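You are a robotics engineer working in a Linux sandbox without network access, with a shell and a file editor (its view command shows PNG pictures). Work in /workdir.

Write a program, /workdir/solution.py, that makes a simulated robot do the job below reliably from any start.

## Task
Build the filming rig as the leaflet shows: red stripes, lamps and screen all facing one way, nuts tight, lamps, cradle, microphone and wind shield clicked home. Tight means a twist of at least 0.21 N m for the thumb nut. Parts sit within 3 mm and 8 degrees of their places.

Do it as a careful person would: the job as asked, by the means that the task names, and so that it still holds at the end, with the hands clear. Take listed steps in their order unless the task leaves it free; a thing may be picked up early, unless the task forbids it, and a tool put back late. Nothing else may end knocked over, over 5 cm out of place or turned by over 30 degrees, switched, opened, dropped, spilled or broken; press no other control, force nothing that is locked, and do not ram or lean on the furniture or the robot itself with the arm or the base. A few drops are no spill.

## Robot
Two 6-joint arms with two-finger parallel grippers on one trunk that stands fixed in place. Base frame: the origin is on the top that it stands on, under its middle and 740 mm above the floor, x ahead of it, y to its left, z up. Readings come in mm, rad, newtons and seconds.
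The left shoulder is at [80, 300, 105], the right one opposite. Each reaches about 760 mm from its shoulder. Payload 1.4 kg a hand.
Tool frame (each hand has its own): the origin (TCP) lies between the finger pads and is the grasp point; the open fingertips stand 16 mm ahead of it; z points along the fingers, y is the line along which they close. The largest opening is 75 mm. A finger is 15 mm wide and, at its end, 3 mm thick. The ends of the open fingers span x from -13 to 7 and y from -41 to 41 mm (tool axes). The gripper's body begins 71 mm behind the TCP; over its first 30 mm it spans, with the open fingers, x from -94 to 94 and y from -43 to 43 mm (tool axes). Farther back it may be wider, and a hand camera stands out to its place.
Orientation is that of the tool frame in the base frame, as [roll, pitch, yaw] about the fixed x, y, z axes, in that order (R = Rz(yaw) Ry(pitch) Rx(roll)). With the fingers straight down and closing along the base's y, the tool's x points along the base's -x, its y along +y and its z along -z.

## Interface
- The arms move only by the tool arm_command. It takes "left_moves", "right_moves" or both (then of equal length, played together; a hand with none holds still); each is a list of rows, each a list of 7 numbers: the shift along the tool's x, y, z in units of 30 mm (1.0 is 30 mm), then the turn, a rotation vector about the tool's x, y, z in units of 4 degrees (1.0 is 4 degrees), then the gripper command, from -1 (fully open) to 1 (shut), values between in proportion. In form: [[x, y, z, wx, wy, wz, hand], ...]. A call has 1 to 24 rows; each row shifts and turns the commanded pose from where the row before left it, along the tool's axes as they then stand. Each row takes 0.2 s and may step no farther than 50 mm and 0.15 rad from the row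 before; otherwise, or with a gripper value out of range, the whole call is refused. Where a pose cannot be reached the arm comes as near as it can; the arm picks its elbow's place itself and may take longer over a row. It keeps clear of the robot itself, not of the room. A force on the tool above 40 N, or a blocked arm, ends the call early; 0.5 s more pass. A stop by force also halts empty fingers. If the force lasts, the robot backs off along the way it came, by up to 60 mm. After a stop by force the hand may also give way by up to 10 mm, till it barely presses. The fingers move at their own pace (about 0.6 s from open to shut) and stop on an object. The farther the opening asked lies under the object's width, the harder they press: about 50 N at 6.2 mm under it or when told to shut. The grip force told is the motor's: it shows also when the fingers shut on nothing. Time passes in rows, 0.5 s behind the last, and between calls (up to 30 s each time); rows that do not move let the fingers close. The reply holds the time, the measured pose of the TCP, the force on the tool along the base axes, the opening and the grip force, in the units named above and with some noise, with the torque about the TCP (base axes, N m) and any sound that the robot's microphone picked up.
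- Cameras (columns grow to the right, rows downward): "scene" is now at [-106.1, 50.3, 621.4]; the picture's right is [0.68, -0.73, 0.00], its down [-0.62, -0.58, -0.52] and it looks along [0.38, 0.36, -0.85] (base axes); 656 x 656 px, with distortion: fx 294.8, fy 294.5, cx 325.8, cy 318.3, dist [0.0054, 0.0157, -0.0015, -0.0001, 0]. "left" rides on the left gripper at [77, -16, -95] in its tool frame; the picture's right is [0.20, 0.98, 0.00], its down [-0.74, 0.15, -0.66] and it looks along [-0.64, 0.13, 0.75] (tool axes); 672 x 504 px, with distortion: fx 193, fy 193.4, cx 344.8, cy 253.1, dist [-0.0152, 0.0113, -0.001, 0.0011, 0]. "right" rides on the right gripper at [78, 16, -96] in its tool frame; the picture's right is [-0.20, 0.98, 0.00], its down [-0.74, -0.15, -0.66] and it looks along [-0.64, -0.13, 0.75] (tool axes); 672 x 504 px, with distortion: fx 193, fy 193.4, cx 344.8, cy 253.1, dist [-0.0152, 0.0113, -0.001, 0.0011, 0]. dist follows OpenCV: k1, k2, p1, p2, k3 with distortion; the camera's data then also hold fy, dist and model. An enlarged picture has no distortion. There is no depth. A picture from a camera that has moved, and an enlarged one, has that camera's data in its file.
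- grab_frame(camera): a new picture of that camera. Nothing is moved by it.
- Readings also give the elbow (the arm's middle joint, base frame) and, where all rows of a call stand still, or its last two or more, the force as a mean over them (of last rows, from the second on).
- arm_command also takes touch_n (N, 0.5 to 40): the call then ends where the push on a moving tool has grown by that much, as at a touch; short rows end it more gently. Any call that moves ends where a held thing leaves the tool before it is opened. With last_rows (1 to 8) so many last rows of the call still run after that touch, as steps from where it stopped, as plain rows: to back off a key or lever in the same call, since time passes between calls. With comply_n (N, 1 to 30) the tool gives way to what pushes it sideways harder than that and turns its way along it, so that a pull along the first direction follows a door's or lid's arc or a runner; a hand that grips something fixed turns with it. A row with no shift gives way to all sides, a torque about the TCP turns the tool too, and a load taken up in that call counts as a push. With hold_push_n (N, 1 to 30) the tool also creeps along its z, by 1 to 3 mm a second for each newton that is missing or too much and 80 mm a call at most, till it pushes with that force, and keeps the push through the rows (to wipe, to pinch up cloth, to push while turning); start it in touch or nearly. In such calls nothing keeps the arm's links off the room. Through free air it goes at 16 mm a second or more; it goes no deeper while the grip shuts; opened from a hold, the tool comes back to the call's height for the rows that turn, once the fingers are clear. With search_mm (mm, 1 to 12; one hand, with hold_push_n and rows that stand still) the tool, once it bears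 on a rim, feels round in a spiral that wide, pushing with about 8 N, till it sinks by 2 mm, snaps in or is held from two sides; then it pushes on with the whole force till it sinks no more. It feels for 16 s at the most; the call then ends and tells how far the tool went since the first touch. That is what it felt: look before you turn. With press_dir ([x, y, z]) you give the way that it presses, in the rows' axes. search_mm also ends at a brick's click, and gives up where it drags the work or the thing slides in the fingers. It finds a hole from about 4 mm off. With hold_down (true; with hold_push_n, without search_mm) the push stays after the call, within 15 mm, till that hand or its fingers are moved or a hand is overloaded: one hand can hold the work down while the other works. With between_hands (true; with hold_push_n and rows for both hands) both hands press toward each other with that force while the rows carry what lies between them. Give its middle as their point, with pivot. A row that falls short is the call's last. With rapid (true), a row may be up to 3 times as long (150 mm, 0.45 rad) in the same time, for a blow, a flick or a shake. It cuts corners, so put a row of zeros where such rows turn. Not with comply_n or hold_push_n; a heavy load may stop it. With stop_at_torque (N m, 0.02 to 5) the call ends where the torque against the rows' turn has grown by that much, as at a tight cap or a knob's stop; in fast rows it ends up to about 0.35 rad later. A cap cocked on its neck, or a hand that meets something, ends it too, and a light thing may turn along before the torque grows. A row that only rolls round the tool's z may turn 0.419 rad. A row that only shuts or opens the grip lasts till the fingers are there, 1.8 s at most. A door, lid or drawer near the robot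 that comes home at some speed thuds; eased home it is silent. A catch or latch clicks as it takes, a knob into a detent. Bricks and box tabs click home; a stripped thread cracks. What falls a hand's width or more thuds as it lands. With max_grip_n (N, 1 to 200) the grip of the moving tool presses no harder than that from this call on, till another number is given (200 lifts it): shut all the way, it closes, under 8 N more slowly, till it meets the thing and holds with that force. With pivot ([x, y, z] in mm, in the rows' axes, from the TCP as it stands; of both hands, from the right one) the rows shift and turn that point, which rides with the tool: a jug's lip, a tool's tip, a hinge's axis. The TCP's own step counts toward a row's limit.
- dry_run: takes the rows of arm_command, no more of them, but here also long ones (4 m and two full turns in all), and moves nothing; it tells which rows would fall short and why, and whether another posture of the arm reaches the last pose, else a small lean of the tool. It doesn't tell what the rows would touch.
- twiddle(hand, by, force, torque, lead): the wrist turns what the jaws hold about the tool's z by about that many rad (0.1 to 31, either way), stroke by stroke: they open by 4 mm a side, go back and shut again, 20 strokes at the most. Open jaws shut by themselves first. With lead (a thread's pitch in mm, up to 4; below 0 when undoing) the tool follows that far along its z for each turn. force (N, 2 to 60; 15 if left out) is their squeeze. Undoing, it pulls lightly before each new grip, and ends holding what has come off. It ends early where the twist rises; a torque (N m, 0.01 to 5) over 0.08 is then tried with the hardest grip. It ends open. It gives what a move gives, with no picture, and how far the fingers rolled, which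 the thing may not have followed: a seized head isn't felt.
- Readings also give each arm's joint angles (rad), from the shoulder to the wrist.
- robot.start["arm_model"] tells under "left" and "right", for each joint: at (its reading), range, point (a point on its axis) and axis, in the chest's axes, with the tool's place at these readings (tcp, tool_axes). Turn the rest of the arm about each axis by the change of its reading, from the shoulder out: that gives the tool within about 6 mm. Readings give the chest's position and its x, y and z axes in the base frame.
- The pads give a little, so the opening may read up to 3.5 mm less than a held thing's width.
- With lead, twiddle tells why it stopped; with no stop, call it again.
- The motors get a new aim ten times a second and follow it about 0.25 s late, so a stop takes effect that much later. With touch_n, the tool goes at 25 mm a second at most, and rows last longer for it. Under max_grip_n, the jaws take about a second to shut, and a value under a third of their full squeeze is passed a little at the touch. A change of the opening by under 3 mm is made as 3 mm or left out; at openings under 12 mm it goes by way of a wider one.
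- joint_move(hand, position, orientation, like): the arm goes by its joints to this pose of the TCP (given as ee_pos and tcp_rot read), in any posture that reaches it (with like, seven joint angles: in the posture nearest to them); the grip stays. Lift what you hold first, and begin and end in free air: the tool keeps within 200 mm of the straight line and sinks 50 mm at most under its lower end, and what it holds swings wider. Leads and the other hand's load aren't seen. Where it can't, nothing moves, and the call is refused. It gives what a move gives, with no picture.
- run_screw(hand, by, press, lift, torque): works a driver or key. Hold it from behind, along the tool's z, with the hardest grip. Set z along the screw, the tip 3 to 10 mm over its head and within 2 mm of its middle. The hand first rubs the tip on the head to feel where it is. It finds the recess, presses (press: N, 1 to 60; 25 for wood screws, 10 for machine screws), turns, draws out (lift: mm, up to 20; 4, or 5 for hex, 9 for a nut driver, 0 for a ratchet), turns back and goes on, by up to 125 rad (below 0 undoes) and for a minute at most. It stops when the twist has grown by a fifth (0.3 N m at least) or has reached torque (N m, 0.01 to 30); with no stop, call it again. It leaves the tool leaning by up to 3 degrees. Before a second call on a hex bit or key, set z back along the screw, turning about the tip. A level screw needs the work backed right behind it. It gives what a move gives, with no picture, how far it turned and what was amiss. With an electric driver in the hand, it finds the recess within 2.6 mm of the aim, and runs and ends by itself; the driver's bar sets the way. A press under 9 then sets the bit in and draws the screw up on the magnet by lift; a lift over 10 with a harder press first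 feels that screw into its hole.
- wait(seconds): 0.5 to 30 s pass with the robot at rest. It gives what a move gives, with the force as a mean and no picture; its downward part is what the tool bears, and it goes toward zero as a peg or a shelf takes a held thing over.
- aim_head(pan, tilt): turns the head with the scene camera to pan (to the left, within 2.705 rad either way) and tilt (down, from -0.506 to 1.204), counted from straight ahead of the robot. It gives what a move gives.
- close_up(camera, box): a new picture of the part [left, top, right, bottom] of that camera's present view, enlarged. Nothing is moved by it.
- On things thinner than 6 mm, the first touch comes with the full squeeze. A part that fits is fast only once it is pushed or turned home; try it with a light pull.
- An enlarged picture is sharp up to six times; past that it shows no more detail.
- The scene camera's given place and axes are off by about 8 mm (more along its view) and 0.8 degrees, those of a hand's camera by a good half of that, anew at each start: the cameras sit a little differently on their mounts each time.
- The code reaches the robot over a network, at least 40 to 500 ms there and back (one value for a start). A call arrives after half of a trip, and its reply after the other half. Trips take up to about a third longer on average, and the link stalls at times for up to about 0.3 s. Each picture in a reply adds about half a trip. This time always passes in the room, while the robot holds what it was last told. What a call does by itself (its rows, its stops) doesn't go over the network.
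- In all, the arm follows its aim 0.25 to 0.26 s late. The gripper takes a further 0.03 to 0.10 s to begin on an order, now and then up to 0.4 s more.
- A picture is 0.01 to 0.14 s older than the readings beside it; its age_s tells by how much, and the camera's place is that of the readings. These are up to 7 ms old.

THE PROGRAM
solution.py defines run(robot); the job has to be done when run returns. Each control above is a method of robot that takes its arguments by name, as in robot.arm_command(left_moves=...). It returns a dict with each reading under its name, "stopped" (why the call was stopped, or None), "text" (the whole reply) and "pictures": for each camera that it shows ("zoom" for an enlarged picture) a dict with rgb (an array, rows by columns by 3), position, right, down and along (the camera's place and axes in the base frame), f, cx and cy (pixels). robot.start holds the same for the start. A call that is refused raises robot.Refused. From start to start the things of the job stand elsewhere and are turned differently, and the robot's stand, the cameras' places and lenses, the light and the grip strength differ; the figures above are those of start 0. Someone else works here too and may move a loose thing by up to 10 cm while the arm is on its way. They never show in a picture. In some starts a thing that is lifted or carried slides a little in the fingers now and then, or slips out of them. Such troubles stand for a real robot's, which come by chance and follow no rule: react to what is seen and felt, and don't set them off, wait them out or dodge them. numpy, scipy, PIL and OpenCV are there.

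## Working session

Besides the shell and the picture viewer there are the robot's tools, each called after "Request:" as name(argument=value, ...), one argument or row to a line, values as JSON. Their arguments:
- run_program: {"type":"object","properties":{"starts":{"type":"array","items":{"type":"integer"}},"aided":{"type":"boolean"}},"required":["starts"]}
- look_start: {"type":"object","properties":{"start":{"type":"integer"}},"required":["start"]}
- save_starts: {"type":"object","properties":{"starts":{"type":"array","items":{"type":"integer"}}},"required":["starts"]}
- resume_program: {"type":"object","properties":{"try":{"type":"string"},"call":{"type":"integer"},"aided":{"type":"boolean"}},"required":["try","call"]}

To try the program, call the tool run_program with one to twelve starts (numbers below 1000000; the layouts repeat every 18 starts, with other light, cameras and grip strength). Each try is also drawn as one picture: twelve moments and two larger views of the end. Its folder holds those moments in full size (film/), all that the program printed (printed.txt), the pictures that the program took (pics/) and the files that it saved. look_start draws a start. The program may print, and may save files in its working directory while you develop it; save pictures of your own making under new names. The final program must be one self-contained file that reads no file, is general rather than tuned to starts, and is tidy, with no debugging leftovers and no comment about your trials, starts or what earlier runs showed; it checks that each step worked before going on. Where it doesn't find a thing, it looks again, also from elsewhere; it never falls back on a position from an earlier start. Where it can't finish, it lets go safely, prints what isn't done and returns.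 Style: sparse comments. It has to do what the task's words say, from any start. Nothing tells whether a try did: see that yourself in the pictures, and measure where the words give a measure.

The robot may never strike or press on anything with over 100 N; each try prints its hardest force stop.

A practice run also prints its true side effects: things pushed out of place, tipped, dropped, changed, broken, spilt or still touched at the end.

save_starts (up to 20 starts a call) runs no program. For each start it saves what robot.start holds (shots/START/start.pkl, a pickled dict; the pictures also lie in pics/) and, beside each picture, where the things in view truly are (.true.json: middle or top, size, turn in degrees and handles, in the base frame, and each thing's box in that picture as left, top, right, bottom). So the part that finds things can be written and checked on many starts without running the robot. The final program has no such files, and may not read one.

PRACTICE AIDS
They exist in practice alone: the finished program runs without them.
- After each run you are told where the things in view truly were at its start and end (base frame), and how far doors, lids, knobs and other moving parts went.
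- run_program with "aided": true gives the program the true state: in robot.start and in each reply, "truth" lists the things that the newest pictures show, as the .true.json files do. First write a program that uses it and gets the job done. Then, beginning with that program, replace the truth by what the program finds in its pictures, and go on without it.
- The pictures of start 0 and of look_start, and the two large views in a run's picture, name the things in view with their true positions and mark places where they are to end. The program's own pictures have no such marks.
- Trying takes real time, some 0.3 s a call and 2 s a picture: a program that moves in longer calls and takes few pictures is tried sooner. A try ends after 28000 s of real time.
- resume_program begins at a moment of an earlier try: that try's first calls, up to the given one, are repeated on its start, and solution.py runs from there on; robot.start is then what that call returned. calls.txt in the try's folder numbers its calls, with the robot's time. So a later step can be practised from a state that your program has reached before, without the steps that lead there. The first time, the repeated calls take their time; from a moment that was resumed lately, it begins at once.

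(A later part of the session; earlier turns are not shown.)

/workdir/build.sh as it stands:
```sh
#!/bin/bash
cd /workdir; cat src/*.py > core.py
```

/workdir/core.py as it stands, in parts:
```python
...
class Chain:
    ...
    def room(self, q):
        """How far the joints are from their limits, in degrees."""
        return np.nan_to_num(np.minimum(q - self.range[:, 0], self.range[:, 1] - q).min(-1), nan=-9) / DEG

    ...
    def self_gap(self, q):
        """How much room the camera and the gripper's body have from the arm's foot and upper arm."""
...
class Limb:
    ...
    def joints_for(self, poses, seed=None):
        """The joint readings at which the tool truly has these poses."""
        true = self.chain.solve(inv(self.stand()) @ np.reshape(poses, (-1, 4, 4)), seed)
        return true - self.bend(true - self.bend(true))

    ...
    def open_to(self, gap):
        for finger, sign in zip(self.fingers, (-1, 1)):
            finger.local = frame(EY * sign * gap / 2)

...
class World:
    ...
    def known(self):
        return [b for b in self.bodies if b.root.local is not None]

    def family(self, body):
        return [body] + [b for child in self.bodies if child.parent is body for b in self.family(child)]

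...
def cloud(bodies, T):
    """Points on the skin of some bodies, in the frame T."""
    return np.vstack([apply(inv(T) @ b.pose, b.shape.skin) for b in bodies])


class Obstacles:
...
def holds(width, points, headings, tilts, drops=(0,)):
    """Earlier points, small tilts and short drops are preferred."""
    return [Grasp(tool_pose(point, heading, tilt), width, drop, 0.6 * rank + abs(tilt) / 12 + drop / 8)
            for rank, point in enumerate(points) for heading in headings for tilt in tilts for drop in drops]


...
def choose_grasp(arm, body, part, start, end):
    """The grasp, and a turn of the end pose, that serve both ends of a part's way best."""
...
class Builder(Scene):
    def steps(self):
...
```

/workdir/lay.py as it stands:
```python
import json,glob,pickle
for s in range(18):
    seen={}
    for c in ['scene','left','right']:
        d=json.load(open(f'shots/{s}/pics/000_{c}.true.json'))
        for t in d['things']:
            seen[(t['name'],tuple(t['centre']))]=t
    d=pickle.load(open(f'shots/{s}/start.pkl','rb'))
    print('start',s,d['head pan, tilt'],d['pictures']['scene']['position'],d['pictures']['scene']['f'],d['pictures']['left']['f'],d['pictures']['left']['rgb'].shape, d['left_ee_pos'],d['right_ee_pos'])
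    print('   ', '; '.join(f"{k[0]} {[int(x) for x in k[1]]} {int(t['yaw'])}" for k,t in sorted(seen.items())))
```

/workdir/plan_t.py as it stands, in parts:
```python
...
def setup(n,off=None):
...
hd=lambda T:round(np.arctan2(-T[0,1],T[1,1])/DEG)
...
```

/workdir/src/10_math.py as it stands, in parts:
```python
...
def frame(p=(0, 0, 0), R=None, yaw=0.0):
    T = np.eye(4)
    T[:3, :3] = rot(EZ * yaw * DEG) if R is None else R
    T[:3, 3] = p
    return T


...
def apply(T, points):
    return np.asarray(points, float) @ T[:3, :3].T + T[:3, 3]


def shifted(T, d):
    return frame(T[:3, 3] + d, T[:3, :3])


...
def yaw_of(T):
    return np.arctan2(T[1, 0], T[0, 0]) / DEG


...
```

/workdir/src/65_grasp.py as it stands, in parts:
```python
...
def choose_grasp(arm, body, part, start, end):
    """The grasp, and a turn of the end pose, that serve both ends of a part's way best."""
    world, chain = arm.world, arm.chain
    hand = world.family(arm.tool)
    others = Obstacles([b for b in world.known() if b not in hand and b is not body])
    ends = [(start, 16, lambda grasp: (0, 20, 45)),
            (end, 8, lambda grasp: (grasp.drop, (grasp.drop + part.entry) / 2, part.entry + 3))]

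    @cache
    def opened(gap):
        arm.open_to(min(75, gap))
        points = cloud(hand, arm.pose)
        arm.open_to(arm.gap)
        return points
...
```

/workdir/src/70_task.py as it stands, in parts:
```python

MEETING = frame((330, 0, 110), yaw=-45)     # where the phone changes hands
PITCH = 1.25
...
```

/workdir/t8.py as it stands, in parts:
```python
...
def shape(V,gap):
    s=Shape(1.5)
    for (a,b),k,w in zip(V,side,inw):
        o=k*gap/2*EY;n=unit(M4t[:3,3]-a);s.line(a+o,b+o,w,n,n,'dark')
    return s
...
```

```bash
cd /workdir && sed -i 's/MEETING = frame((330, 0, 110), yaw=-45) /MEETING = frame((300, 40, 50), yaw=-30) /' src/70_task.py && sed -i 's/lambda grasp: (0, 20, 45))/lambda grasp: (0, 45, 25))/' src/65_grasp.py && ./build.sh && (python3 plan_t.py $(for i in 0 1 2 3 4 5 6 7 8; do echo $i:-6 $i:6; done) > /tmp/p1.txt & python3 plan_t.py $(for i in 9 10 11 12 13 14 15 16 17; do echo $i:-6 $i:6; done) > /tmp/p2.txt; wait; cat /tmp/p1.txt /tmp/p2.txt)
```

```text
start 0:-6 [240. 400.   0.]
  tube       [ 0.  0. 50.] drop 15 head 68 45 tilt 20 room [30. 24.  0.] self [189.  -2.  59.] roll [ 4. 37.] 0.4s
  nut        [ 0.  0. 19.] drop 7 head 30 30 tilt 0 room [18.  3. -1.] self [139.  28.  33.] roll [-1. 15.] 0.0s
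  battery    [ 0.  0. 45.] drop 11 head -8 0 tilt 40 room [26.  8.  1.] self [ 36. 118. 120.] roll [ 46. -74.] 0.1s
start 0:6 [240. 400.   0.]
start 1:-6 [240. 400.   0.]
  tube       [ 0.  0. 50.] drop 15 head 65 45 tilt 20 room [32. 24.  0.] self [189.  -2.  59.] roll [ 1. 37.] 0.3s
  nut        [ 0.  0. 19.] drop 7 head 48 30 tilt 0 room [21.  3. -1.] self [137.  29.  34.] roll [-0. 15.] 0.0s
  FAIL no way to hold the cradle
  battery    [ 0.  0. 45.] drop 11 head -7 0 tilt 40 room [29.  8.  1.] self [ 47. 118. 120.] roll [ 52. -74.] 0.1s
start 1:6 [240. 400.   0.]
start 2:-6 [240. 300.   0.]
  bar        [ 0. 60. 19.] drop 0 head 95 90 tilt 10 room [28.  7. -0.] self [181.  36.  50.] roll [82. 62.] 0.0s
  nut        [ 0.  0. 19.] drop 7 head -22 -30 tilt 0 room [17.  5.  0.] self [177.  17.  22.] roll [-48.  -1.] 0.0s
  nut        [ 0.  0. 19.] drop 7 head 140 30 tilt 0 room [17.  5.  0.] self [203.  19.  24.] roll [93.  1.] 0.0s
  battery    [ 0.  0. 45.] drop 11 head 3 0 tilt 35 room [33.  6. -0.] self [149.  61.  72.] roll [ 77. -60.] 0.1s
start 2:6 [240. 300.   0.]
  phone      [ 0. 45. 42.] drop 0 head 98 90 tilt 10 room [42.  4. -1.] self [184.  85.  91.] roll [21. 67.] 0.1s
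start 3:-6 [240. 400.   0.]
  tube       [ 0.  0. 50.] drop 15 head 61 45 tilt 20 room [34. 24.  0.] self [185.  -2.  59.] roll [-4. 37.] 0.3s
  nut        [ 0.  0. 19.] drop 7 head 154 30 tilt 0 room [14.  3. -1.] self [195.  28.  33.] roll [104.  15.] 0.0s
  FAIL no way to hold the cradle
  FAIL no way to hold the lamp
  FAIL no way to hold the battery
  FAIL no way to hold the filter
start 3:6 [240. 400.   0.]
  FAIL no way to hold the lamp
  FAIL no way to hold the battery
  filter     [-2.  0. 55.] drop 15 head 2 0 tilt 10 room [40. 12. -0.] self [ 83. 155. 140.] roll [ 27. -55.] 0.1s
start 4:-6 [240. 350.   0.]
  nut        [ 0.  0. 19.] drop 7 head 48 0 tilt 0 room [18.  3. -1.] self [142.  18.  23.] roll [5. 8.] 0.0s
  battery    [ 0.  0. 45.] drop 11 head 0 0 tilt 35 room [34.  6. -0.] self [180.  50.  68.] roll [72. 47.] 0.1s
  battery    [ 0.  0. 45.] drop 11 head 0 0 tilt 40 room [41.  7.  0.] self [100.  91.  99.] roll [ 68. -70.] 0.1s
start 4:6 [240. 350.   0.]
start 5:-6 [240. 400.   0.]
  tube       [ 0.  0. 50.] drop 15 head 64 45 tilt 20 room [37. 24.  0.] self [179.  -2.  59.] roll [-1. 37.] 0.3s
  nut        [ 0.  0. 19.] drop 7 head -26 30 tilt 0 room [17.  3. -1.] self [196.  28.  33.] roll [-76.  15.] 0.0s
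  battery    [ 0.  0. 45.] drop 11 head 13 0 tilt 40 room [31.  7.  1.] self [ 38. 118. 120.] roll [ 66. -74.] 0.1s
start 5:6 [240. 400.   0.]
start 6:-6 [240. 400.   0.]
  tube       [ 0.  0. 50.] drop 15 head 64 45 tilt 20 room [32. 24.  0.] self [189.  -2.  59.] roll [ 2. 37.] 0.3s
  nut        [ 0.  0. 19.] drop 7 head 151 30 tilt 0 room [11.  3. -1.] self [190.  29.  34.] roll [107.  15.] 0.0s
  battery    [ 0.  0. 45.] drop 11 head 21 0 tilt 40 room [25.  8.  1.] self [ 89. 118. 120.] roll [ 92. -74.] 0.1s
start 6:6 [240. 400.   0.]
start 7:-6 [240. 300.   0.]
  bar        [ 0. 60. 19.] drop 0 head 78 90 tilt 10 room [28.  7. -0.] self [193.  36.  50.] roll [63. 62.] 0.0s
  nut        [ 0.  0. 19.] drop 7 head 50 -30 tilt 0 room [19.  5.  0.] self [148.  18.  22.] roll [13. -1.] 0.0s
  nut        [ 0.  0. 19.] drop 7 head -58 30 tilt 0 room [14.  5.  0.] self [196.  19.  24.] roll [-86.   1.] 0.0s
  battery    [ 0.  0. 45.] drop 11 head -9 0 tilt 35 room [47.  6. -0.] self [181.  60.  72.] roll [ 51. -60.] 0.1s
start 7:6 [240. 300.   0.]
  phone      [ 0. 45. 42.] drop 0 head 98 90 tilt 10 room [44.  4. -1.] self [169.  85.  91.] roll [23. 67.] 0.1s
start 8:-6 [240. 400.   0.]
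  tube       [ 0.  0. 50.] drop 15 head 62 45 tilt 20 room [33. 24.  0.] self [188.  -2.  59.] roll [-1. 37.] 0.3s
  nut        [ 0.  0. 19.] drop 7 head 69 30 tilt 0 room [24.  3. -1.] self [141.  28.  33.] roll [15. 15.] 0.0s
  FAIL no way to hold the cradle
  battery    [ 0.  0. 45.] drop 11 head 29 0 tilt 40 room [14.  7.  1.] self [ 53. 118. 120.] roll [104. -74.] 0.1s
start 8:6 [240. 400.   0.]
start 9:-6 [240. 300.   0.]
  bar        [ 0. 60. 19.] drop 0 head 102 90 tilt 10 room [27.  7. -0.] self [178.  36.  50.] roll [89. 62.] 0.0s
  nut        [ 0.  0. 19.] drop 7 head -63 -30 tilt 0 room [17.  4.  0.] self [202.  17.  21.] roll [-85.  -1.] 0.0s
  nut        [ 0.  0. 19.] drop 7 head -25 30 tilt 0 room [17.  4.  0.] self [189.  19.  23.] roll [-58.   1.] 0.0s
  battery    [ 0.  0. 45.] drop 11 head 11 0 tilt 35 room [35.  6. -0.] self [125.  59.  71.] roll [ 74. -60.] 0.1s
start 9:6 [240. 300.   0.]
  phone      [ 0. 45. 42.] drop 0 head 73 90 tilt 10 room [38.  4. -1.] self [194.  85.  91.] roll [ 1. 67.] 0.1s
start 10:-6 [240. 300.   0.]
  bar        [ 0. 60. 19.] drop 0 head 96 90 tilt 10 room [30.  7. -0.] self [156.  36.  50.] roll [85. 62.] 0.0s
  nut        [ 0.  0. 19.] drop 7 head 62 -30 tilt 0 room [20.  5.  0.] self [147.  18.  22.] roll [13. -1.] 0.0s
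  nut        [ 0.  0. 19.] drop 7 head 111 30 tilt 0 room [17.  5.  0.] self [193.  19.  24.] roll [67.  1.] 0.0s
  battery    [ 0.  0. 45.] drop 11 head 17 0 tilt 35 room [19.  6. -0.] self [149.  60.  72.] roll [ 98. -60.] 0.1s
start 10:6 [240. 300.   0.]
  phone      [ 0. 45. 42.] drop 0 head 88 90 tilt 10 room [43.  4. -1.] self [175.  85.  91.] roll [ 8. 67.] 0.2s
start 11:-6 [240. 400.   0.]
  tube       [ 0.  0. 50.] drop 15 head 67 45 tilt 20 room [35. 23.  0.] self [186.  -2.  59.] roll [ 3. 37.] 0.3s
  nut        [ 0.  0. 19.] drop 7 head -79 30 tilt 0 room [ 6.  3. -1.] self [177.  28.  32.] roll [-112.   15.] 0.0s
start 11:6 [240. 400.   0.]
start 12:-6 [240. 300.   0.]
  bar        [ 0. 60. 19.] drop 0 head 94 90 tilt 10 room [28.  7. -0.] self [181.  36.  50.] roll [83. 62.] 0.0s
  nut        [ 0.  0. 19.] drop 7 head 41 -30 tilt 0 room [17.  5.  0.] self [143.  17.  21.] roll [ 8. -1.] 0.0s
  nut        [ 0.  0. 19.] drop 7 head -84 30 tilt 0 room [4. 5. 0.] self [181.  18.  23.] roll [-114.    1.] 0.0s
  battery    [ 0.  0. 45.] drop 11 head -12 0 tilt 35 room [44.  6. -0.] self [150.  60.  71.] roll [ 57. -60.] 0.1s
start 12:6 [240. 300.   0.]
  phone      [ 0. 45. 42.] drop 0 head 98 90 tilt 10 room [43.  4. -1.] self [185.  85.  91.] roll [25. 67.] 0.1s
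start 13:-6 [240. 350.   0.]
  nut        [ 0.  0. 19.] drop 7 head 75 0 tilt 0 room [17.  3. -1.] self [170.  17.  22.] roll [30.  8.] 0.0s
  battery    [ 0.  0. 45.] drop 11 head 1 0 tilt 35 room [33.  6. -0.] self [172.  50.  67.] roll [74. 47.] 0.2s
  battery    [ 0.  0. 45.] drop 11 head 1 0 tilt 40 room [39.  7.  1.] self [90. 90. 99.] roll [ 70. -70.] 0.1s
start 13:6 [240. 350.   0.]
start 14:-6 [240. 300.   0.]
  bar        [ 0. 60. 19.] drop 0 head 103 90 tilt 10 room [24.  7. -0.] self [173.  36.  50.] roll [94. 62.] 0.0s
  nut        [ 0.  0. 19.] drop 7 head 86 -30 tilt 0 room [17.  5.  0.] self [188.  16.  21.] roll [55. -1.] 0.0s
  nut        [ 0.  0. 19.] drop 7 head 100 30 tilt 0 room [17.  4.  0.] self [187.  18.  23.] roll [52.  1.] 0.0s
  battery    [ 0.  0. 45.] drop 11 head -25 0 tilt 35 room [49.  6. -0.] self [152.  59.  71.] roll [ 34. -60.] 0.1s
start 14:6 [240. 300.   0.]
  phone      [ 0. 45. 42.] drop 0 head 88 90 tilt 10 room [42.  4. -1.] self [187.  85.  91.] roll [15. 67.] 0.2s
start 15:-6 [240. 300.   0.]
  bar        [ 0. 60. 19.] drop 0 head 81 90 tilt 10 room [27.  7. -0.] self [191.  36.  50.] roll [73. 62.] 0.0s
  nut        [ 0.  0. 19.] drop 7 head 28 -30 tilt 0 room [22.  4.  0.] self [133.  18.  22.] roll [-2. -1.] 0.0s
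  nut        [ 0.  0. 19.] drop 7 head -25 30 tilt 0 room [17.  4.  0.] self [178.  20.  24.] roll [-50.   1.] 0.0s
  battery    [ 0.  0. 45.] drop 11 head -18 0 tilt 35 room [45.  6. -0.] self [129.  59.  70.] roll [ 47. -60.] 0.1s
start 15:6 [240. 300.   0.]
  phone      [ 0. 45. 42.] drop 0 head 93 90 tilt 10 room [44.  4. -1.] self [171.  85.  91.] roll [19. 67.] 0.1s
start 16:-6 [240. 400.   0.]
  tube       [ 0.  0. 50.] drop 15 head 66 45 tilt 20 room [39. 24.  0.] self [173.  -2.  59.] roll [ 3. 37.] 0.3s
  nut        [ 0.  0. 19.] drop 7 head 118 30 tilt 0 room [18.  3. -1.] self [193.  28.  33.] roll [67. 15.] 0.0s
  battery    [ 0.  0. 45.] drop 11 head 15 0 tilt 40 room [33.  8.  1.] self [ 54. 118. 120.] roll [ 77. -74.] 0.1s
start 16:6 [240. 400.   0.]
start 17:-6 [240. 300.   0.]
  bar        [ 0. 60. 19.] drop 0 head 77 90 tilt 10 room [31.  7. -0.] self [183.  36.  50.] roll [61. 62.] 0.0s
  nut        [ 0.  0. 19.] drop 7 head 21 -30 tilt 0 room [31.  5.  0.] self [74. 17. 21.] roll [-22.  -1.] 0.0s
  nut        [ 0.  0. 19.] drop 7 head 34 30 tilt 0 room [18.  5.  0.] self [137.  19.  23.] roll [-10.   1.] 0.0s
  battery    [ 0.  0. 45.] drop 11 head 14 0 tilt 35 room [27.  6. -0.] self [147.  59.  70.] roll [ 86. -60.] 0.1s
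start 17:6 [240. 300.   0.]
  phone      [ 0. 45. 42.] drop 0 head 80 90 tilt 10 room [38.  4. -1.] self [194.  85.  91.] roll [ 0. 67.] 0.1s
```

```bash
cd /workdir && cat > t14.py <<'EOF'
from plan_t import *
def diag(arm,body,part,start,end,sel=lambda g:True):
    world,chain=arm.world,arm.chain
    hand=world.family(arm.tool)
    obs=[b for b in world.known() if b not in hand and b is not body]
    for g in filter(sel,part.grasps):
        out=[]
        for pose,spare,rises in ((start,16,(0,25,45)),(end,8,(g.drop,part.entry+3))):
            goals=[shifted(pose@g.pose,r*EZ) for r in rises]
            q=arm.joints_for(goals)
            arm.open_to(min(75,g.width+spare)); pts=cloud(hand,arm.pose); arm.open_to(arm.gap)
            gaps={}
            for b in obs:
                v=min(Obstacles([b]).gap(apply(T,pts),8,table=False) for T in goals)
                if v<3: gaps[b.kind]=round(float(v),1)
            out+=[chain.room(q).round(),np.nan_to_num(chain.self_gap(q)).round(),gaps]
        print(g.pose[:3,3],hd(g.pose),round(np.arcsin(-g.pose[2,0])/DEG),g.drop,*out)
if __name__=='__main__':
  for n,off in ((3,6),(3,-6)):
    B=setup(n,(0,0,0,off,0,0))
    print([ (t.pose[:3,3],yaw_of(t.pose)) for t in B.trays])
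    for s in B.steps():
        b=s.body
        try: choose_grasp(B.left,b,s.part,b.pose,s.pose)
        except OutOfReach:
          if b.kind in('cradle','lamp'):
            print(b.kind,b.pose[:3,3],yaw_of(b.pose),s.pose[:3,3])
            diag(B.left,b,s.part,b.pose,s.pose,lambda g:g.cost<1.75 and g.pose[2,3] in (69,52) and round(np.arcsin(-g.pose[2,0])/DEG)%10==0)
        b.parent,b.local=s.parent,s.local
EOF
python3 t14.py; python3 lay.py | head -40
```

```text
[(array([191.51, 155.65,   0.  ]), np.float64(2.0)), (array([194.85, 718.79,   0.  ]), np.float64(-14.0))]
lamp [139.86 201.88   8.  ] 2.0 [200. 535.  94.]
[ 0.  0. 52.] 0 -10 0 [25. 19. 14.] [37. 44. 50.] {'bar': -5.6, 'lamp': -9.6} [8. 5.] [135. 132.] {}
[ 0.  0. 52.] 0 0 0 [28. 22. 17.] [27. 38. 47.] {'bar': -6.5, 'lamp': -9.7} [14. 10.] [148. 146.] {}
[ 0.  0. 52.] 0 10 0 [29. 23. 19.] [18. 30. 41.] {'bar': -1.3, 'lamp': -9.6} [18. 15.] [156. 155.] {}
[ 0.  0. 52.] 0 20 0 [29. 24. 20.] [ 9. 21. 33.] {'lamp': -7.7} [22. 19.] [157. 158.] {}
[ 0.  0. 52.] 180 -10 0 [22. 16. 12.] [-6.  4. 15.] {} [12. 12.] [136. 138.] {}
[ 0.  0. 52.] 180 0 0 [10. 10. 10.] [-4.  9. 22.] {} [6. 6.] [136. 136.] {}
[ 0.  0. 52.] 180 10 0 [-4. -4. -4.] [ 1. 15. 26.] {} [-0. -0.] [131. 130.] {}
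[ 0.  0. 52.] 180 20 0 [-16. -16. -16.] [ 7. 18. 26.] {'lamp': -1.4} [-7. -7.] [123. 121.] {}
[(array([191.51, 155.65,   0.  ]), np.float64(2.0)), (array([194.85, 718.79,   0.  ]), np.float64(-14.0))]
cradle [190. 720.   8.] -14.0 [200. 400.  94.]
[-7.  0. 69.] 0 -10 0 [  2.  -4. -10.] [160. 144. 129.] {} [ -9. -12.] [39. 39.] {}
[-7.  0. 69.] 0 0 0 [ 3. -3. -9.] [167. 150. 134.] {} [-4. -7.] [43. 44.] {}
[-7.  0. 69.] 0 10 0 [ 4. -3. -8.] [169. 152. 137.] {} [ 1. -2.] [44. 47.] {}
[-7.  0. 69.] 0 20 0 [ 3. -3. -9.] [167. 151. 136.] {} [5. 2.] [43. 48.] {}
[-7.  0. 69.] 180 -10 0 [ 4. -2. -7.] [168. 153. 139.] {} [-6. -8.] [30. 37.] {}
[-7.  0. 69.] 180 0 0 [ 4. -2. -8.] [170. 154. 139.] {} [-14. -14.] [36. 41.] {}
[-7.  0. 69.] 180 10 0 [ 3. -4. -9.] [167. 151. 135.] {} [-22. -22.] [39. 42.] {}
[-7.  0. 69.] 180 20 0 [  1.  -6. -12.] [160. 145. 129.] {} [-30. -30.] [39. 40.] {}
lamp [139.86 201.88   8.  ] 2.0 [200. 535.  94.]
[ 0.  0. 52.] 0 -10 0 [13.  7.  2.] [12. 20. 26.] {'bar': -5.6, 'lamp': -9.6} [-4. -7.] [109. 106.] {}
[ 0.  0. 52.] 0 0 0 [16. 10.  5.] [ 3. 14. 22.] {'bar': -6.5, 'lamp': -9.7} [ 2. -2.] [118. 115.] {}
[ 0.  0. 52.] 0 10 0 [17. 11.  7.] [-8.  6. 17.] {'bar': -1.3, 'lamp': -9.6} [6. 3.] [122. 121.] {}
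[ 0.  0. 52.] 0 20 0 [17. 12.  8.] [-18.  -3.  11.] {'lamp': -7.7} [10.  7.] [124. 124.] {}
[ 0.  0. 52.] 180 -10 0 [10.  4. -0.] [-32. -17.  -3.] {} [7. 3.] [104. 105.] {}
[ 0.  0. 52.] 180 0 0 [ 8.  2. -2.] [-23.  -7.   5.] {} [ 2. -2.] [104. 104.] {}
[ 0.  0. 52.] 180 10 0 [-4. -4. -5.] [-14.  -2.   8.] {} [-4. -7.] [101. 100.] {}
[ 0.  0. 52.] 180 20 0 [-16. -16. -16.] [-9.  2. 10.] {'lamp': -1.4} [-11. -14.] [94. 92.] {}
start 0 [0.75, 1.021] [-106.1   50.3  621.4] 294.8 193.0 (504, 672, 3) [397.0, 296.5, 118.8] [398.5, -296.4, 118.9]
    battery pack [195, 55, 31] 82; battery pack [209, 150, 31] 82; cross bar [395, 383, 7] 87; phone cradle [213, 718, 45] 98; rig base [240, 400, 61] 90; shutter remote [393, 79, 9] 61; smartphone [158, 710, 40] 98; spacer tube [263, 788, 44] 98; spacer tube [272, 727, 44] 98; stick microphone [281, 665, 49] 98; thumb nut [398, 697, 8] 105; thumb nut [447, 617, 8] 83; video lamp [132, 64, 44] 82; video lamp [146, 159, 44] 82; warm filter [245, 48, 35] 82; warm filter [258, 143, 35] 82
start 1 [0.483, 0.918] [-88.5  37.6 629.3] 259.9 193.0 (504, 672, 3) [399.3, 296.4, 110.6] [398.7, -296.4, 117.2]
    battery pack [193, 36, 31] 83; battery pack [205, 132, 31] 83; cross bar [393, 385, 7] 97; phone cradle [208, 744, 45] 65; rig base [240, 400, 61] 90; shutter remote [426, 133, 9] 88; smartphone [158, 767, 40] 65; spacer tube [262, 719, 44] 65; spacer tube [288, 775, 44] 65; stick microphone [236, 662, 49] 65; thumb nut [304, 571, 8] 108; thumb nut [422, 617, 8] 104; video lamp [129, 44, 44] 83; video lamp [142, 140, 44] 83; warm filter [242, 30, 35] 83; warm filter [255, 125, 35] 83
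start 2 [0.579, 1.058] [-100.5   38.9  618.8] 347.0 193.0 (504, 672, 3) [399.1, 296.2, 101.4] [398.7, -296.2, 119.0]
    battery pack [190, 14, 31] 93; battery pack [195, -82, 31] 93; cross bar [406, 304, 7] 95; phone cradle [204, 593, 45] 98; rig base [240, 300, 61] 90; shutter remote [408, 3, 9] 126; smartphone [149, 585, 40] 98; spacer tube [255, 662, 44] 98; spacer tube [263, 601, 44] 98; stick microphone [272, 539, 49] 98; thumb nut [393, 589, 8] 110; thumb nut [412, 511, 8] 68; video lamp [126, 11, 44] 93; video lamp [132, -85, 44] 93; warm filter [240, 17, 35] 93; warm filter [245, -79, 35] 93
start 3 [0.712, 1.031] [-104.8   47.7  620.6] 251.0 193.0 (504, 672, 3) [397.7, 296.2, 117.0] [396.1, -297.0, 124.0]
    battery pack [200, 204, 31] 92; battery pack [203, 108, 31] 92; cross bar [406, 391, 7] 74; phone cradle [190, 720, 45] 76; rig base [240, 400, 61] 90; shutter remote [345, 73, 9] 92; smartphone [137, 734, 40] 76; spacer tube [248, 705, 44] 76; spacer tube [264, 765, 44] 76; stick microphone [233, 645, 49] 76; thumb nut [341, 686, 8] 119; thumb nut [384, 620, 8] 124; video lamp [136, 203, 44] 92; video lamp [139, 107, 44] 92; warm filter [250, 206, 35] 92; warm filter [253, 110, 35] 92
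start 4 [0.546, 1.051] [-98.8  37.2 619.3] 302.2 193.0 (504, 672, 3) [394.5, 296.2, 112.8] [398.5, -296.8, 119.3]
    battery pack [205, -23, 31] 90; battery pack [205, 73, 31] 90; cross bar [363, 356, 7] 93; phone cradle [178, 679, 45] 92; rig base [240, 350, 61] 90; shutter remote [437, 62, 9] 70; smartphone [123, 677, 40] 92; spacer tube [235, 743, 44] 92; spacer tube [238, 681, 44] 92; stick microphone [240, 619, 49] 92; thumb nut [345, 557, 8] 108; thumb nut [363, 637, 8] 112; video lamp [141, -22, 44] 90; video lamp [141, 74, 44] 90; warm filter [255, -23, 35] 90; warm filter [255, 73, 35] 90
start 5 [0.693, 0.935] [-98.6  51.  628. ] 260.7 193.0 (504, 672, 3) [398.6, 296.9, 115.7] [395.2, -296.5, 123.0]
    battery pack [223, 169, 31] 103; battery pack [245, 75, 31] 103; cross bar [385, 423, 7] 82; phone cradle [176, 679, 45] 94; rig base [240, 400, 61] 90; shutter remote [385, 83, 9] 114; smartphone [121, 676, 40] 94; spacer tube [232, 745, 44] 94; spacer tube [236, 683, 44] 94; stick microphone [240, 621, 49] 94; thumb nut [303, 653, 8] 94; thumb nut [374, 720, 8] 113; video lamp [161, 154, 44] 103; video lamp [183, 61, 44] 103; warm filter [272, 180, 35] 103; warm filter [294, 86, 35] 103
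start 6 [0.567, 1.031] [-98.4  39.2 620.6] 292.6 193.0 (504, 672, 3) [396.4, 296.8, 112.4] [398.5, -296.5, 118.6]
    battery pack [206, 103, 31] 111; battery pack [240, 14, 31] 111; cross bar [402, 387, 7] 80; phone cradle [218, 720, 45] 79; rig base [240, 400, 61] 90; shutter remote [450, 165, 9] 90; smartphone [164, 731, 40] 79; spacer tube [277, 708, 44] 79; spacer tube [289, 769, 44] 79; stick microphone [265, 647, 49] 79; thumb nut [368, 629, 8] 67; thumb nut [424, 593, 8] 121; video lamp [146, 81, 44] 111; video lamp [180, -9, 44] 111; warm filter [252, 121, 35] 111; warm filter [287, 32, 35] 111
start 7 [0.515, 0.942] [-91.   39.1 627.4] 341.1 193.0 (504, 672, 3) [399.0, 296.6, 103.3] [399.9, -296.4, 120.5]
    battery pack [235, -97, 31] 81; battery pack [250, -2, 31] 81; cross bar [413, 324, 7] 78; phone cradle [210, 564, 45] 98; rig base [240, 300, 61] 90; shutter remote [392, -2, 9] 100; smartphone [156, 556, 40] 98; spacer tube [261, 635, 44] 98; spacer tube [270, 573, 44] 98; stick microphone [279, 512, 49] 98; thumb nut [366, 522, 8] 80; thumb nut [436, 553, 8] 62; video lamp [172, -87, 44] 81; video lamp [187, 8, 44] 81; warm filter [285, -105, 35] 81; warm filter [300, -10, 35] 81
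start 8 [0.538, 0.869] [-87.7  43.  633.3] 243.5 193.0 (504, 672, 3) [398.8, 296.2, 109.4] [397.5, -296.7, 122.2]
    battery pack [186, 142, 31] 119; battery pack [233, 59, 31] 119; cross bar [425, 402, 7] 85; phone cradle [212, 720, 45] 77; rig base [240, 400, 61] 90; shutter remote [369, 94, 9] 122; smartphone [159, 733, 40] 77; spacer tube [271, 707, 44] 77; spacer tube [285, 767, 44] 77; stick microphone [257, 646, 49] 77; thumb nut [272, 570, 8] 99; thumb nut [405, 716, 8] 60; video lamp [130, 111, 44] 119; video lamp [177, 27, 44] 119; warm filter [230, 167, 35] 119; warm filter [277, 83, 35] 119
start 9 [0.602, 1.03] [-98.8  42.1 618.9] 281.1 193.0 (504, 672, 3) [397.5, 295.9, 117.6] [395.3, -297.2, 124.2]
    battery pack [230, 67, 31] 101; battery pack [247, -28, 31] 101; cross bar [409, 306, 7] 102; phone cradle [221, 617, 45] 73; rig base [240, 300, 61] 90; shutter remote [436, 58, 9] 126; smartphone [168, 633, 40] 73; spacer tube [278, 599, 44] 73; spacer tube [296, 659, 44] 73; stick microphone [261, 540, 49] 73; thumb nut [385, 555, 8] 125; thumb nut [445, 505, 8] 117; video lamp [167, 55, 44] 101; video lamp [185, -40, 44] 101; warm filter [279, 76, 35] 101; warm filter [297, -19, 35] 101
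start 10 [0.593, 1.101] [-103.8   37.8  615.6] 333.4 193.0 (504, 672, 3) [397.0, 296.0, 112.1] [398.2, -296.5, 118.8]
    battery pack [172, 11, 31] 107; battery pack [200, -81, 31] 107; cross bar [373, 284, 7] 96; phone cradle [179, 591, 45] 88; rig base [240, 300, 61] 90; shutter remote [333, -42, 9] 68; smartphone [124, 594, 40] 88; spacer tube [239, 589, 44] 88; spacer tube [241, 651, 44] 88; stick microphone [236, 527, 49] 88; thumb nut [312, 574, 8] 62; thumb nut [389, 558, 8] 81; video lamp [111, -7, 44] 107; video lamp [139, -99, 44] 107; warm filter [220, 25, 35] 107; warm filter [248, -67, 35] 107
start 11 [0.586, 0.997] [-97.   41.9 623.3] 300.6 193.0 (504, 672, 3) [397.2, 296.8, 104.9] [401.1, -296.4, 116.8]
    battery pack [172, 58, 31] 62; battery pack [218, 142, 31] 62; cross bar [396, 402, 7] 104; phone cradle [195, 700, 45] 82; rig base [240, 400, 61] 90; shutter remote [433, 179, 9] 90; smartphone [141, 708, 40] 82; spacer tube [254, 692, 44] 82; spacer tube [263, 753, 44] 82; stick microphone [246, 630, 49] 82; thumb nut [342, 639, 8] 54; thumb nut [446, 601, 8] 71; video lamp [116, 88, 44] 62; video lamp [161, 173, 44] 62; warm filter [216, 34, 35] 62; warm filter [261, 119, 35] 62
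start 12 [0.586, 1.114] [-104.5   37.   614.8] 270.5 193.0 (504, 672, 3) [399.3, 296.3, 112.3] [397.8, -296.2, 119.5]
    battery pack [177, -83, 31] 78; battery pack [197, 11, 31] 78; cross bar [406, 294, 7] 94; phone cradle [226, 581, 45] 98; rig base [240, 300, 61] 90; shutter remote [364, -41, 9] 124; smartphone [172, 573, 40] 98; spacer tube [277, 651, 44] 98; spacer tube [285, 589, 44] 98; stick microphone [294, 528, 49] 98; thumb nut [393, 507, 8] 71; thumb nut [457, 577, 8] 96; video lamp [115, -70, 44] 78; video lamp [134, 24, 44] 78; warm filter [226, -93, 35] 78; warm filter [246, 1, 35] 78
start 13 [0.572, 1.023] [-98.   39.9 621.3] 320.3 193.0 (504, 672, 3) [398.0, 296.3, 112.5] [398.1, -296.8, 119.0]
    battery pack [198, 82, 31] 91; battery pack [200, -14, 31] 91; cross bar [379, 334, 7] 85; phone cradle [196, 656, 45] 82; rig base [240, 350, 61] 90; shutter remote [411, 26, 9] 73; smartphone [142, 664, 40] 82; spacer tube [255, 648, 44] 82; spacer tube [264, 709, 44] 82; stick microphone [247, 587, 49] 82; thumb nut [355, 567, 8] 105; thumb nut [394, 670, 8] 80; video lamp [134, 81, 44] 91; video lamp [136, -15, 44] 91; warm filter [247, 83, 35] 91; warm filter [250, -13, 35] 91
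start 14 [0.482, 1.061] [-97.1  32.8 618.5] 326.6 193.0 (504, 672, 3) [398.1, 296.2, 111.6] [399.3, -296.2, 118.2]
    battery pack [198, -70, 31] 65; battery pack [238, 17, 31] 65; cross bar [409, 283, 7] 103; phone cradle [224, 591, 45] 88; rig base [240, 300, 61] 90; shutter remote [432, -12, 9] 73; smartphone [169, 593, 40] 88; spacer tube [284, 589, 44] 88; spacer tube [286, 651, 44] 88; stick microphone [282, 527, 49] 88; thumb nut [357, 583, 8] 100; thumb nut [431, 478, 8] 116; video lamp [140, -44, 44] 65; video lamp [180, 44, 44] 65; warm filter [243, -91, 35] 65; warm filter [283, -4, 35] 65
start 15 [0.623, 0.958] [-96.4  45.6 626.2] 273.2 193.0 (504, 672, 3) [397.9, 297.2, 112.0] [398.7, -296.3, 119.0]
    battery pack [173, -55, 31] 72; battery pack [203, 36, 31] 72; cross bar [418, 280, 7] 81; phone cradle [210, 568, 45] 93; rig base [240, 300, 61] 90; shutter remote [352, -18, 9] 61; smartphone [155, 565, 40] 93; spacer tube [267, 633, 44] 93; spacer tube [270, 571, 44] 93; stick microphone [273, 509, 49] 93; thumb nut [367, 479, 8] 88; thumb nut [415, 503, 8] 95; video lamp [112, -35, 44] 72; video lamp [142, 56, 44] 72; warm filter [220, -71, 35] 72; warm filter [251, 20, 35] 72
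start 16 [0.67, 0.949] [-98.3  49.  626.9] 315.1 193.0 (504, 672, 3) [398.2, 296.2, 111.8] [398.2, -297.1, 118.0]
    battery pack [213, 142, 31] 105; battery pack [238, 49, 31] 105; cross bar [414, 421, 7] 93; phone cradle [185, 650, 45] 96; rig base [240, 400, 61] 90; shutter remote [379, 67, 9] 79; smartphone [130, 644, 40] 96; spacer tube [238, 717, 44] 96; spacer tube [244, 656, 44] 96; stick microphone [250, 594, 49] 96; thumb nut [350, 598, 8] 58; thumb nut [432, 624, 8] 114; video lamp [151, 125, 44] 105; video lamp [176, 33, 44] 105; warm filter [261, 155, 35] 105; warm filter [286, 62, 35] 105
start 17 [0.508, 0.979] [-92.9  37.2 624.5] 267.6 193.0 (504, 672, 3) [397.5, 295.8, 105.1] [399.6, -296.5, 128.5]
    battery pack [205, 28, 31] 104; battery pack [228, -65, 31] 104; cross bar [390, 327, 7] 77; phone cradle [178, 638, 45] 80; rig base [240, 300, 61] 90; shutter remote [367, -29, 9] 90; smartphone [124, 647, 40] 80; spacer tube [237, 628, 44] 80; spacer tube [247, 689, 44] 80; stick microphone [227, 567, 49] 80; thumb nut [232, 485, 8] 111; thumb nut [333, 573, 8] 64; video lamp [143, 13, 44] 104; video lamp [166, -80, 44] 104; warm filter [253, 40, 35] 104; warm filter [276, -53, 35] 104
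```

```bash
cd /workdir && cat > t16.py <<'EOF'
from t14 import *
def table(arm,body,grasps,start,end,entry,spare=14):
    world,chain=arm.world,arm.chain
    hand=world.family(arm.tool)
    others=Obstacles([b for b in world.known() if b not in hand and b is not body]); res=[]
    for g in grasps:
        out=[]
        for pose,sp,rises in ((start,spare,(0,25,45)),(end,8,(g.drop,entry+3))):
            goals=[shifted(pose@g.pose,r*EZ) for r in rises]
            q=arm.joints_for(goals)
            arm.open_to(min(75,g.width+sp)); pts=cloud(hand,arm.pose); arm.open_to(arm.gap)
            out+=[chain.room(q)[:2].min(),np.nan_to_num(chain.self_gap(q)).min(),min(others.gap(apply(T,pts),20) for T in goals)]
        res.append((min(out),g.pose[:3,3],hd(g.pose),round(np.arcsin(-g.pose[2,0])/DEG),np.round(out)))
    res.sort(key=lambda r:-r[0]); return res
if __name__=='__main__':
  for off in (-6,-3,0,3):
    B=setup(3,(0,0,0,off,0,0))
    for s in B.steps():
        b=s.body
        if b.kind=='cradle':
            for name,G in (('side',holds(53.6,[(x,0,z) for x in (0,6,10) for z in (52,58,64)],(0,180),range(-30,45,5))),('across',holds(43.7,[(-4,y,z) for y in (-20,20) for z in (52,58)],ACROSS,range(-40,45,10)))):
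              for y in (-135,135):
                for r in table(B.left,B.lamps[1],G,B.lamps[1].pose,B.bar.pose@frame((0,y,2)),12)[:2]: print(off,name,y,*r[1:])
            break
        b.parent,b.local=s.parent,s.local
EOF
python3 t16.py
```

```text
-6 side -135 [10.  0. 64.] 0 15 [11. -1.  1.  2. 31. 20.]
-6 side -135 [ 6.  0. 64.] 0 10 [10.  2.  0. -1. 31. 20.]
-6 side 135 [ 6.  0. 64.] 0 10 [ 10.   2.   0.   0. 121.  20.]
-6 side 135 [ 0.  0. 64.] 0 10 [  9.  -1.   5.   0. 119.  20.]
-6 across -135 [ -4. -20.  52.] -90 0 [12. -4. 12. -6. 48. 20.]
-6 across -135 [ -4. -20.  58.] -90 0 [11. -2. 15. -7. 50. 20.]
-6 across 135 [ -4. -20.  58.] -90 -40 [-7. 12. -3. -7. 43. 20.]
-6 across 135 [ -4. -20.  52.] -90 -40 [-6. 12. -5. -7. 40. 18.]
-3 side -135 [ 6.  0. 64.] 0 15 [13.  3.  4.  5. 34. 20.]
-3 side -135 [ 0.  0. 58.] 0 10 [13.  1.  2.  3. 32. 19.]
-3 side 135 [ 0.  0. 64.] 0 10 [ 12.   4.   5.   3. 128.  20.]
-3 side 135 [ 6.  0. 64.] 0 15 [ 13.   3.   4.   6. 132.  20.]
-3 across -135 [ -4. -20.  52.] -90 0 [15. -0. 12. -3. 54. 20.]
-3 across -135 [ -4. -20.  58.] -90 0 [14.  1. 15. -4. 56. 20.]
-3 across 135 [ -4. -20.  58.] -90 -40 [-4. 16. -3. -7. 50. 20.]
-3 across 135 [ -4. -20.  52.] -90 -40 [-3. 16. -5. -7. 47. 18.]
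0 side -135 [ 0.  0. 64.] 0 15 [15.  6.  9.  7. 37. 20.]
0 side -135 [10.  0. 64.] 0 20 [17.  6.  5. 11. 39. 20.]
0 side 135 [ 0.  0. 64.] 0 15 [ 15.   6.   9.   8. 138.  20.]
0 side 135 [ 0.  0. 64.] 0 10 [ 15.  10.   5.   6. 136.  20.]
0 across -135 [ -4. -20.  52.] -90 0 [18.  4. 12. -0. 60. 20.]
0 across -135 [ -4. -20.  58.] -90 0 [17.  5. 15. -1. 62. 20.]
0 across 135 [ -4. -20.  58.] -90 -40 [-1. 19. -3. -7. 57. 20.]
0 across 135 [ -4. -20.  52.] -90 -40 [ 0. 19. -5. -7. 54. 18.]
3 side -135 [ 0.  0. 64.] 0 15 [18. 12.  9. 10. 43. 20.]
3 side -135 [ 6.  0. 64.] 0 20 [19. 11.  8. 13. 43. 20.]
3 side 135 [ 0.  0. 64.] 0 15 [ 18.  12.   9.  11. 147.  20.]
3 side 135 [ 6.  0. 64.] 0 20 [ 19.  11.   8.  14. 150.  20.]
3 across -135 [ -4. -20.  52.] -90 0 [21.  6. 12.  3. 67. 20.]
3 across -135 [ -4. -20.  58.] -90 0 [20. 10. 15.  2. 68. 20.]
3 across 135 [ -4. -20.  58.] -90 -40 [ 2. 23. -3. -7. 64. 20.]
3 across 135 [ -4. -20.  52.] -90 -40 [ 3. 23. -5. -7. 62. 18.]
```

```bash
cd /workdir && cat > t17.py <<'EOF'
from t16 import *
for off in (-4,0,4):
    B=setup(3,(0,0,0,off,0,0))
    for s in B.steps():
        b=s.body
        if b is B.batteries[1] or b is B.filters[1]:
            w,t=(35.6,11.7) if b.kind=='battery' else (45.6,3.4); top=b.shape.corners[:,2].max()
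            for name,G in (('side',holds(w,[(0,0,top-z) for z in (-4,2,8)],(0,180),range(-40,65,5),(11,))),('across',holds(t,[(0,y,top-z) for y in (-10,0,10) for z in (-4,2,8)],ACROSS,range(-60,65,10),(11,)))):
              for k,lamp in enumerate(B.lamps):
                for r in table(B.left,b,G,b.pose,lamp.pose@s.local,s.part.entry,10)[:2]: print(off,b.kind,name,k,*r[1:])
        b.parent,b.local=s.parent,s.local
EOF
python3 t17.py
```

```text
-4 battery side 0 [ 0.   0.  57.9] 0 55 [19. -8. -6. -5.  5.  5.]
-4 battery side 0 [ 0.   0.  51.9] 0 55 [18. -8. -6. -4. -0.  4.]
-4 battery side 1 [ 0.   0.  57.9] 0 55 [ 19.  -8.  -6.  -1. 120.  18.]
-4 battery side 1 [ 0.   0.  51.9] 0 55 [ 18.  -8.  -6.   1. 120.  12.]
-4 battery across 0 [  0.  -10.   45.9] -90 10 [ 22.  34.  -9. -13.  57.   3.]
-4 battery across 0 [  0.  -10.   45.9] -90 20 [ 24.  27.  -6. -14.  56.   4.]
-4 battery across 1 [ 0.  10.  57.9] 90 10 [-2. 17. -8. -5. 98. 15.]
-4 battery across 1 [ 0.  10.  51.9] 90 10 [ -2.  14.  -8.  -3. 100.   9.]
-4 filter side 0 [ 0.   0.  53.9] 0 20 [31. 49. -4. -3. 43.  4.]
-4 filter side 0 [ 0.   0.  59.9] 0 20 [30. 50. -4. -4. 45.  4.]
-4 filter side 1 [ 0.   0.  53.9] 0 20 [ 31.  49.  -4.  -5. 123.   4.]
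-4 filter side 1 [ 0.   0.  65.9] 0 25 [ 31.  46.  -6.  -5. 123.  17.]
-4 filter across 0 [  0.  -10.   53.9] -90 10 [ 22.  77.  -1. -15.  70.   3.]
-4 filter across 0 [  0.  -10.   53.9] -90 20 [ 24.  69.  -1. -16.  70.   4.]
-4 filter across 1 [ 0.   0.  65.9] 90 20 [ -6.  64.  -4.  -1. 120.  14.]
-4 filter across 1 [ 0.  10.  65.9] 90 20 [ -3.  62.  -7.  -1. 121.  14.]
0 battery side 0 [ 0.   0.  57.9] 0 55 [19.  1. -6. -1. 14.  5.]
0 battery side 0 [ 0.   0.  51.9] 0 55 [18.  1. -6.  0.  9.  4.]
0 battery side 1 [ 0.   0.  57.9] 0 60 [ 18.  -2.  -6.   2. 127.  19.]
0 battery side 1 [ 0.   0.  51.9] 0 60 [ 17.  -2.  -6.   3. 126.  13.]
0 battery across 0 [  0.  -10.   45.9] -90 10 [26. 41. -9. -9. 65.  3.]
0 battery across 0 [  0.  -10.   45.9] -90 20 [ 28.  37.  -6. -10.  65.   4.]
0 battery across 1 [  0.  -10.   51.9] 90 0 [ 2. 16. -8. -8. 92.  9.]
0 battery across 1 [ 0.  10.  57.9] 90 10 [ -2.  23.  -8.  -1. 109.  15.]
0 filter side 0 [ 0.   0.  65.9] 0 20 [32. 61. -2. -1. 54.  4.]
0 filter side 0 [ 0.   0.  53.9] 0 15 [32. 64.  0. -2. 51.  4.]
0 filter side 1 [ 0.   0.  53.9] 0 15 [ 32.  64.   0.  -3. 129.   4.]
0 filter side 1 [ 0.   0.  59.9] 0 20 [ 34.  60.  -4.  -2. 132.  10.]
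0 filter across 0 [  0.  -10.   53.9] -90 10 [ 26.  87.  -1. -11.  80.   3.]
0 filter across 0 [  0.  -10.   53.9] -90 20 [ 28.  80.  -1. -12.  79.   4.]
0 filter across 1 [ 0.   0.  65.9] 90 20 [ -6.  72.  -4.   3. 132.  14.]
0 filter across 1 [ 0.  10.  65.9] 90 20 [ -3.  70.  -7.   3. 132.  14.]
4 battery side 0 [ 0.   0.  57.9] 0 55 [19. 10. -6.  3. 25.  5.]
4 battery side 0 [ 0.   0.  51.9] 0 55 [18. 10. -6.  4. 20.  4.]
4 battery side 1 [ 0.   0.  57.9] 0 60 [ 18.   7.  -6.   6. 137.  19.]
4 battery side 1 [ 0.   0.  51.9] 0 60 [ 17.   7.  -6.   7. 137.  13.]
4 battery across 0 [  0.  -10.   45.9] -90 20 [32. 48. -6. -6. 74.  4.]
4 battery across 0 [  0.  -10.   51.9] -90 20 [31. 49. -5. -7. 76.  4.]
4 battery across 1 [  0.  -10.   57.9] 90 0 [  2.  27.  -8.  -5. 100.  15.]
4 battery across 1 [  0.  -10.   51.9] 90 0 [  2.  25.  -8.  -4. 103.   9.]
4 filter side 0 [ 0.   0.  59.9] 0 15 [35. 75.  0.  1. 60.  4.]
4 filter side 0 [ 0.   0.  53.9] 0 15 [36. 74.  0.  2. 59.  4.]
4 filter side 1 [ 0.   0.  53.9] 0 15 [ 36.  74.   0.   1. 141.   4.]
4 filter side 1 [ 0.   0.  59.9] 0 15 [ 35.  75.   0.  -1. 138.  10.]
4 filter across 0 [  0.  -10.   53.9] -90 10 [30. 98. -1. -7. 89.  3.]
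4 filter across 0 [  0.  -10.   53.9] -90 20 [32. 91. -1. -8. 89.  4.]
4 filter across 1 [ 0.   0.  65.9] 90 20 [ -6.  81.  -4.   7. 144.  14.]
4 filter across 1 [ 0.  10.  65.9] 90 20 [ -3.  79.  -7.   7. 144.  14.]
```

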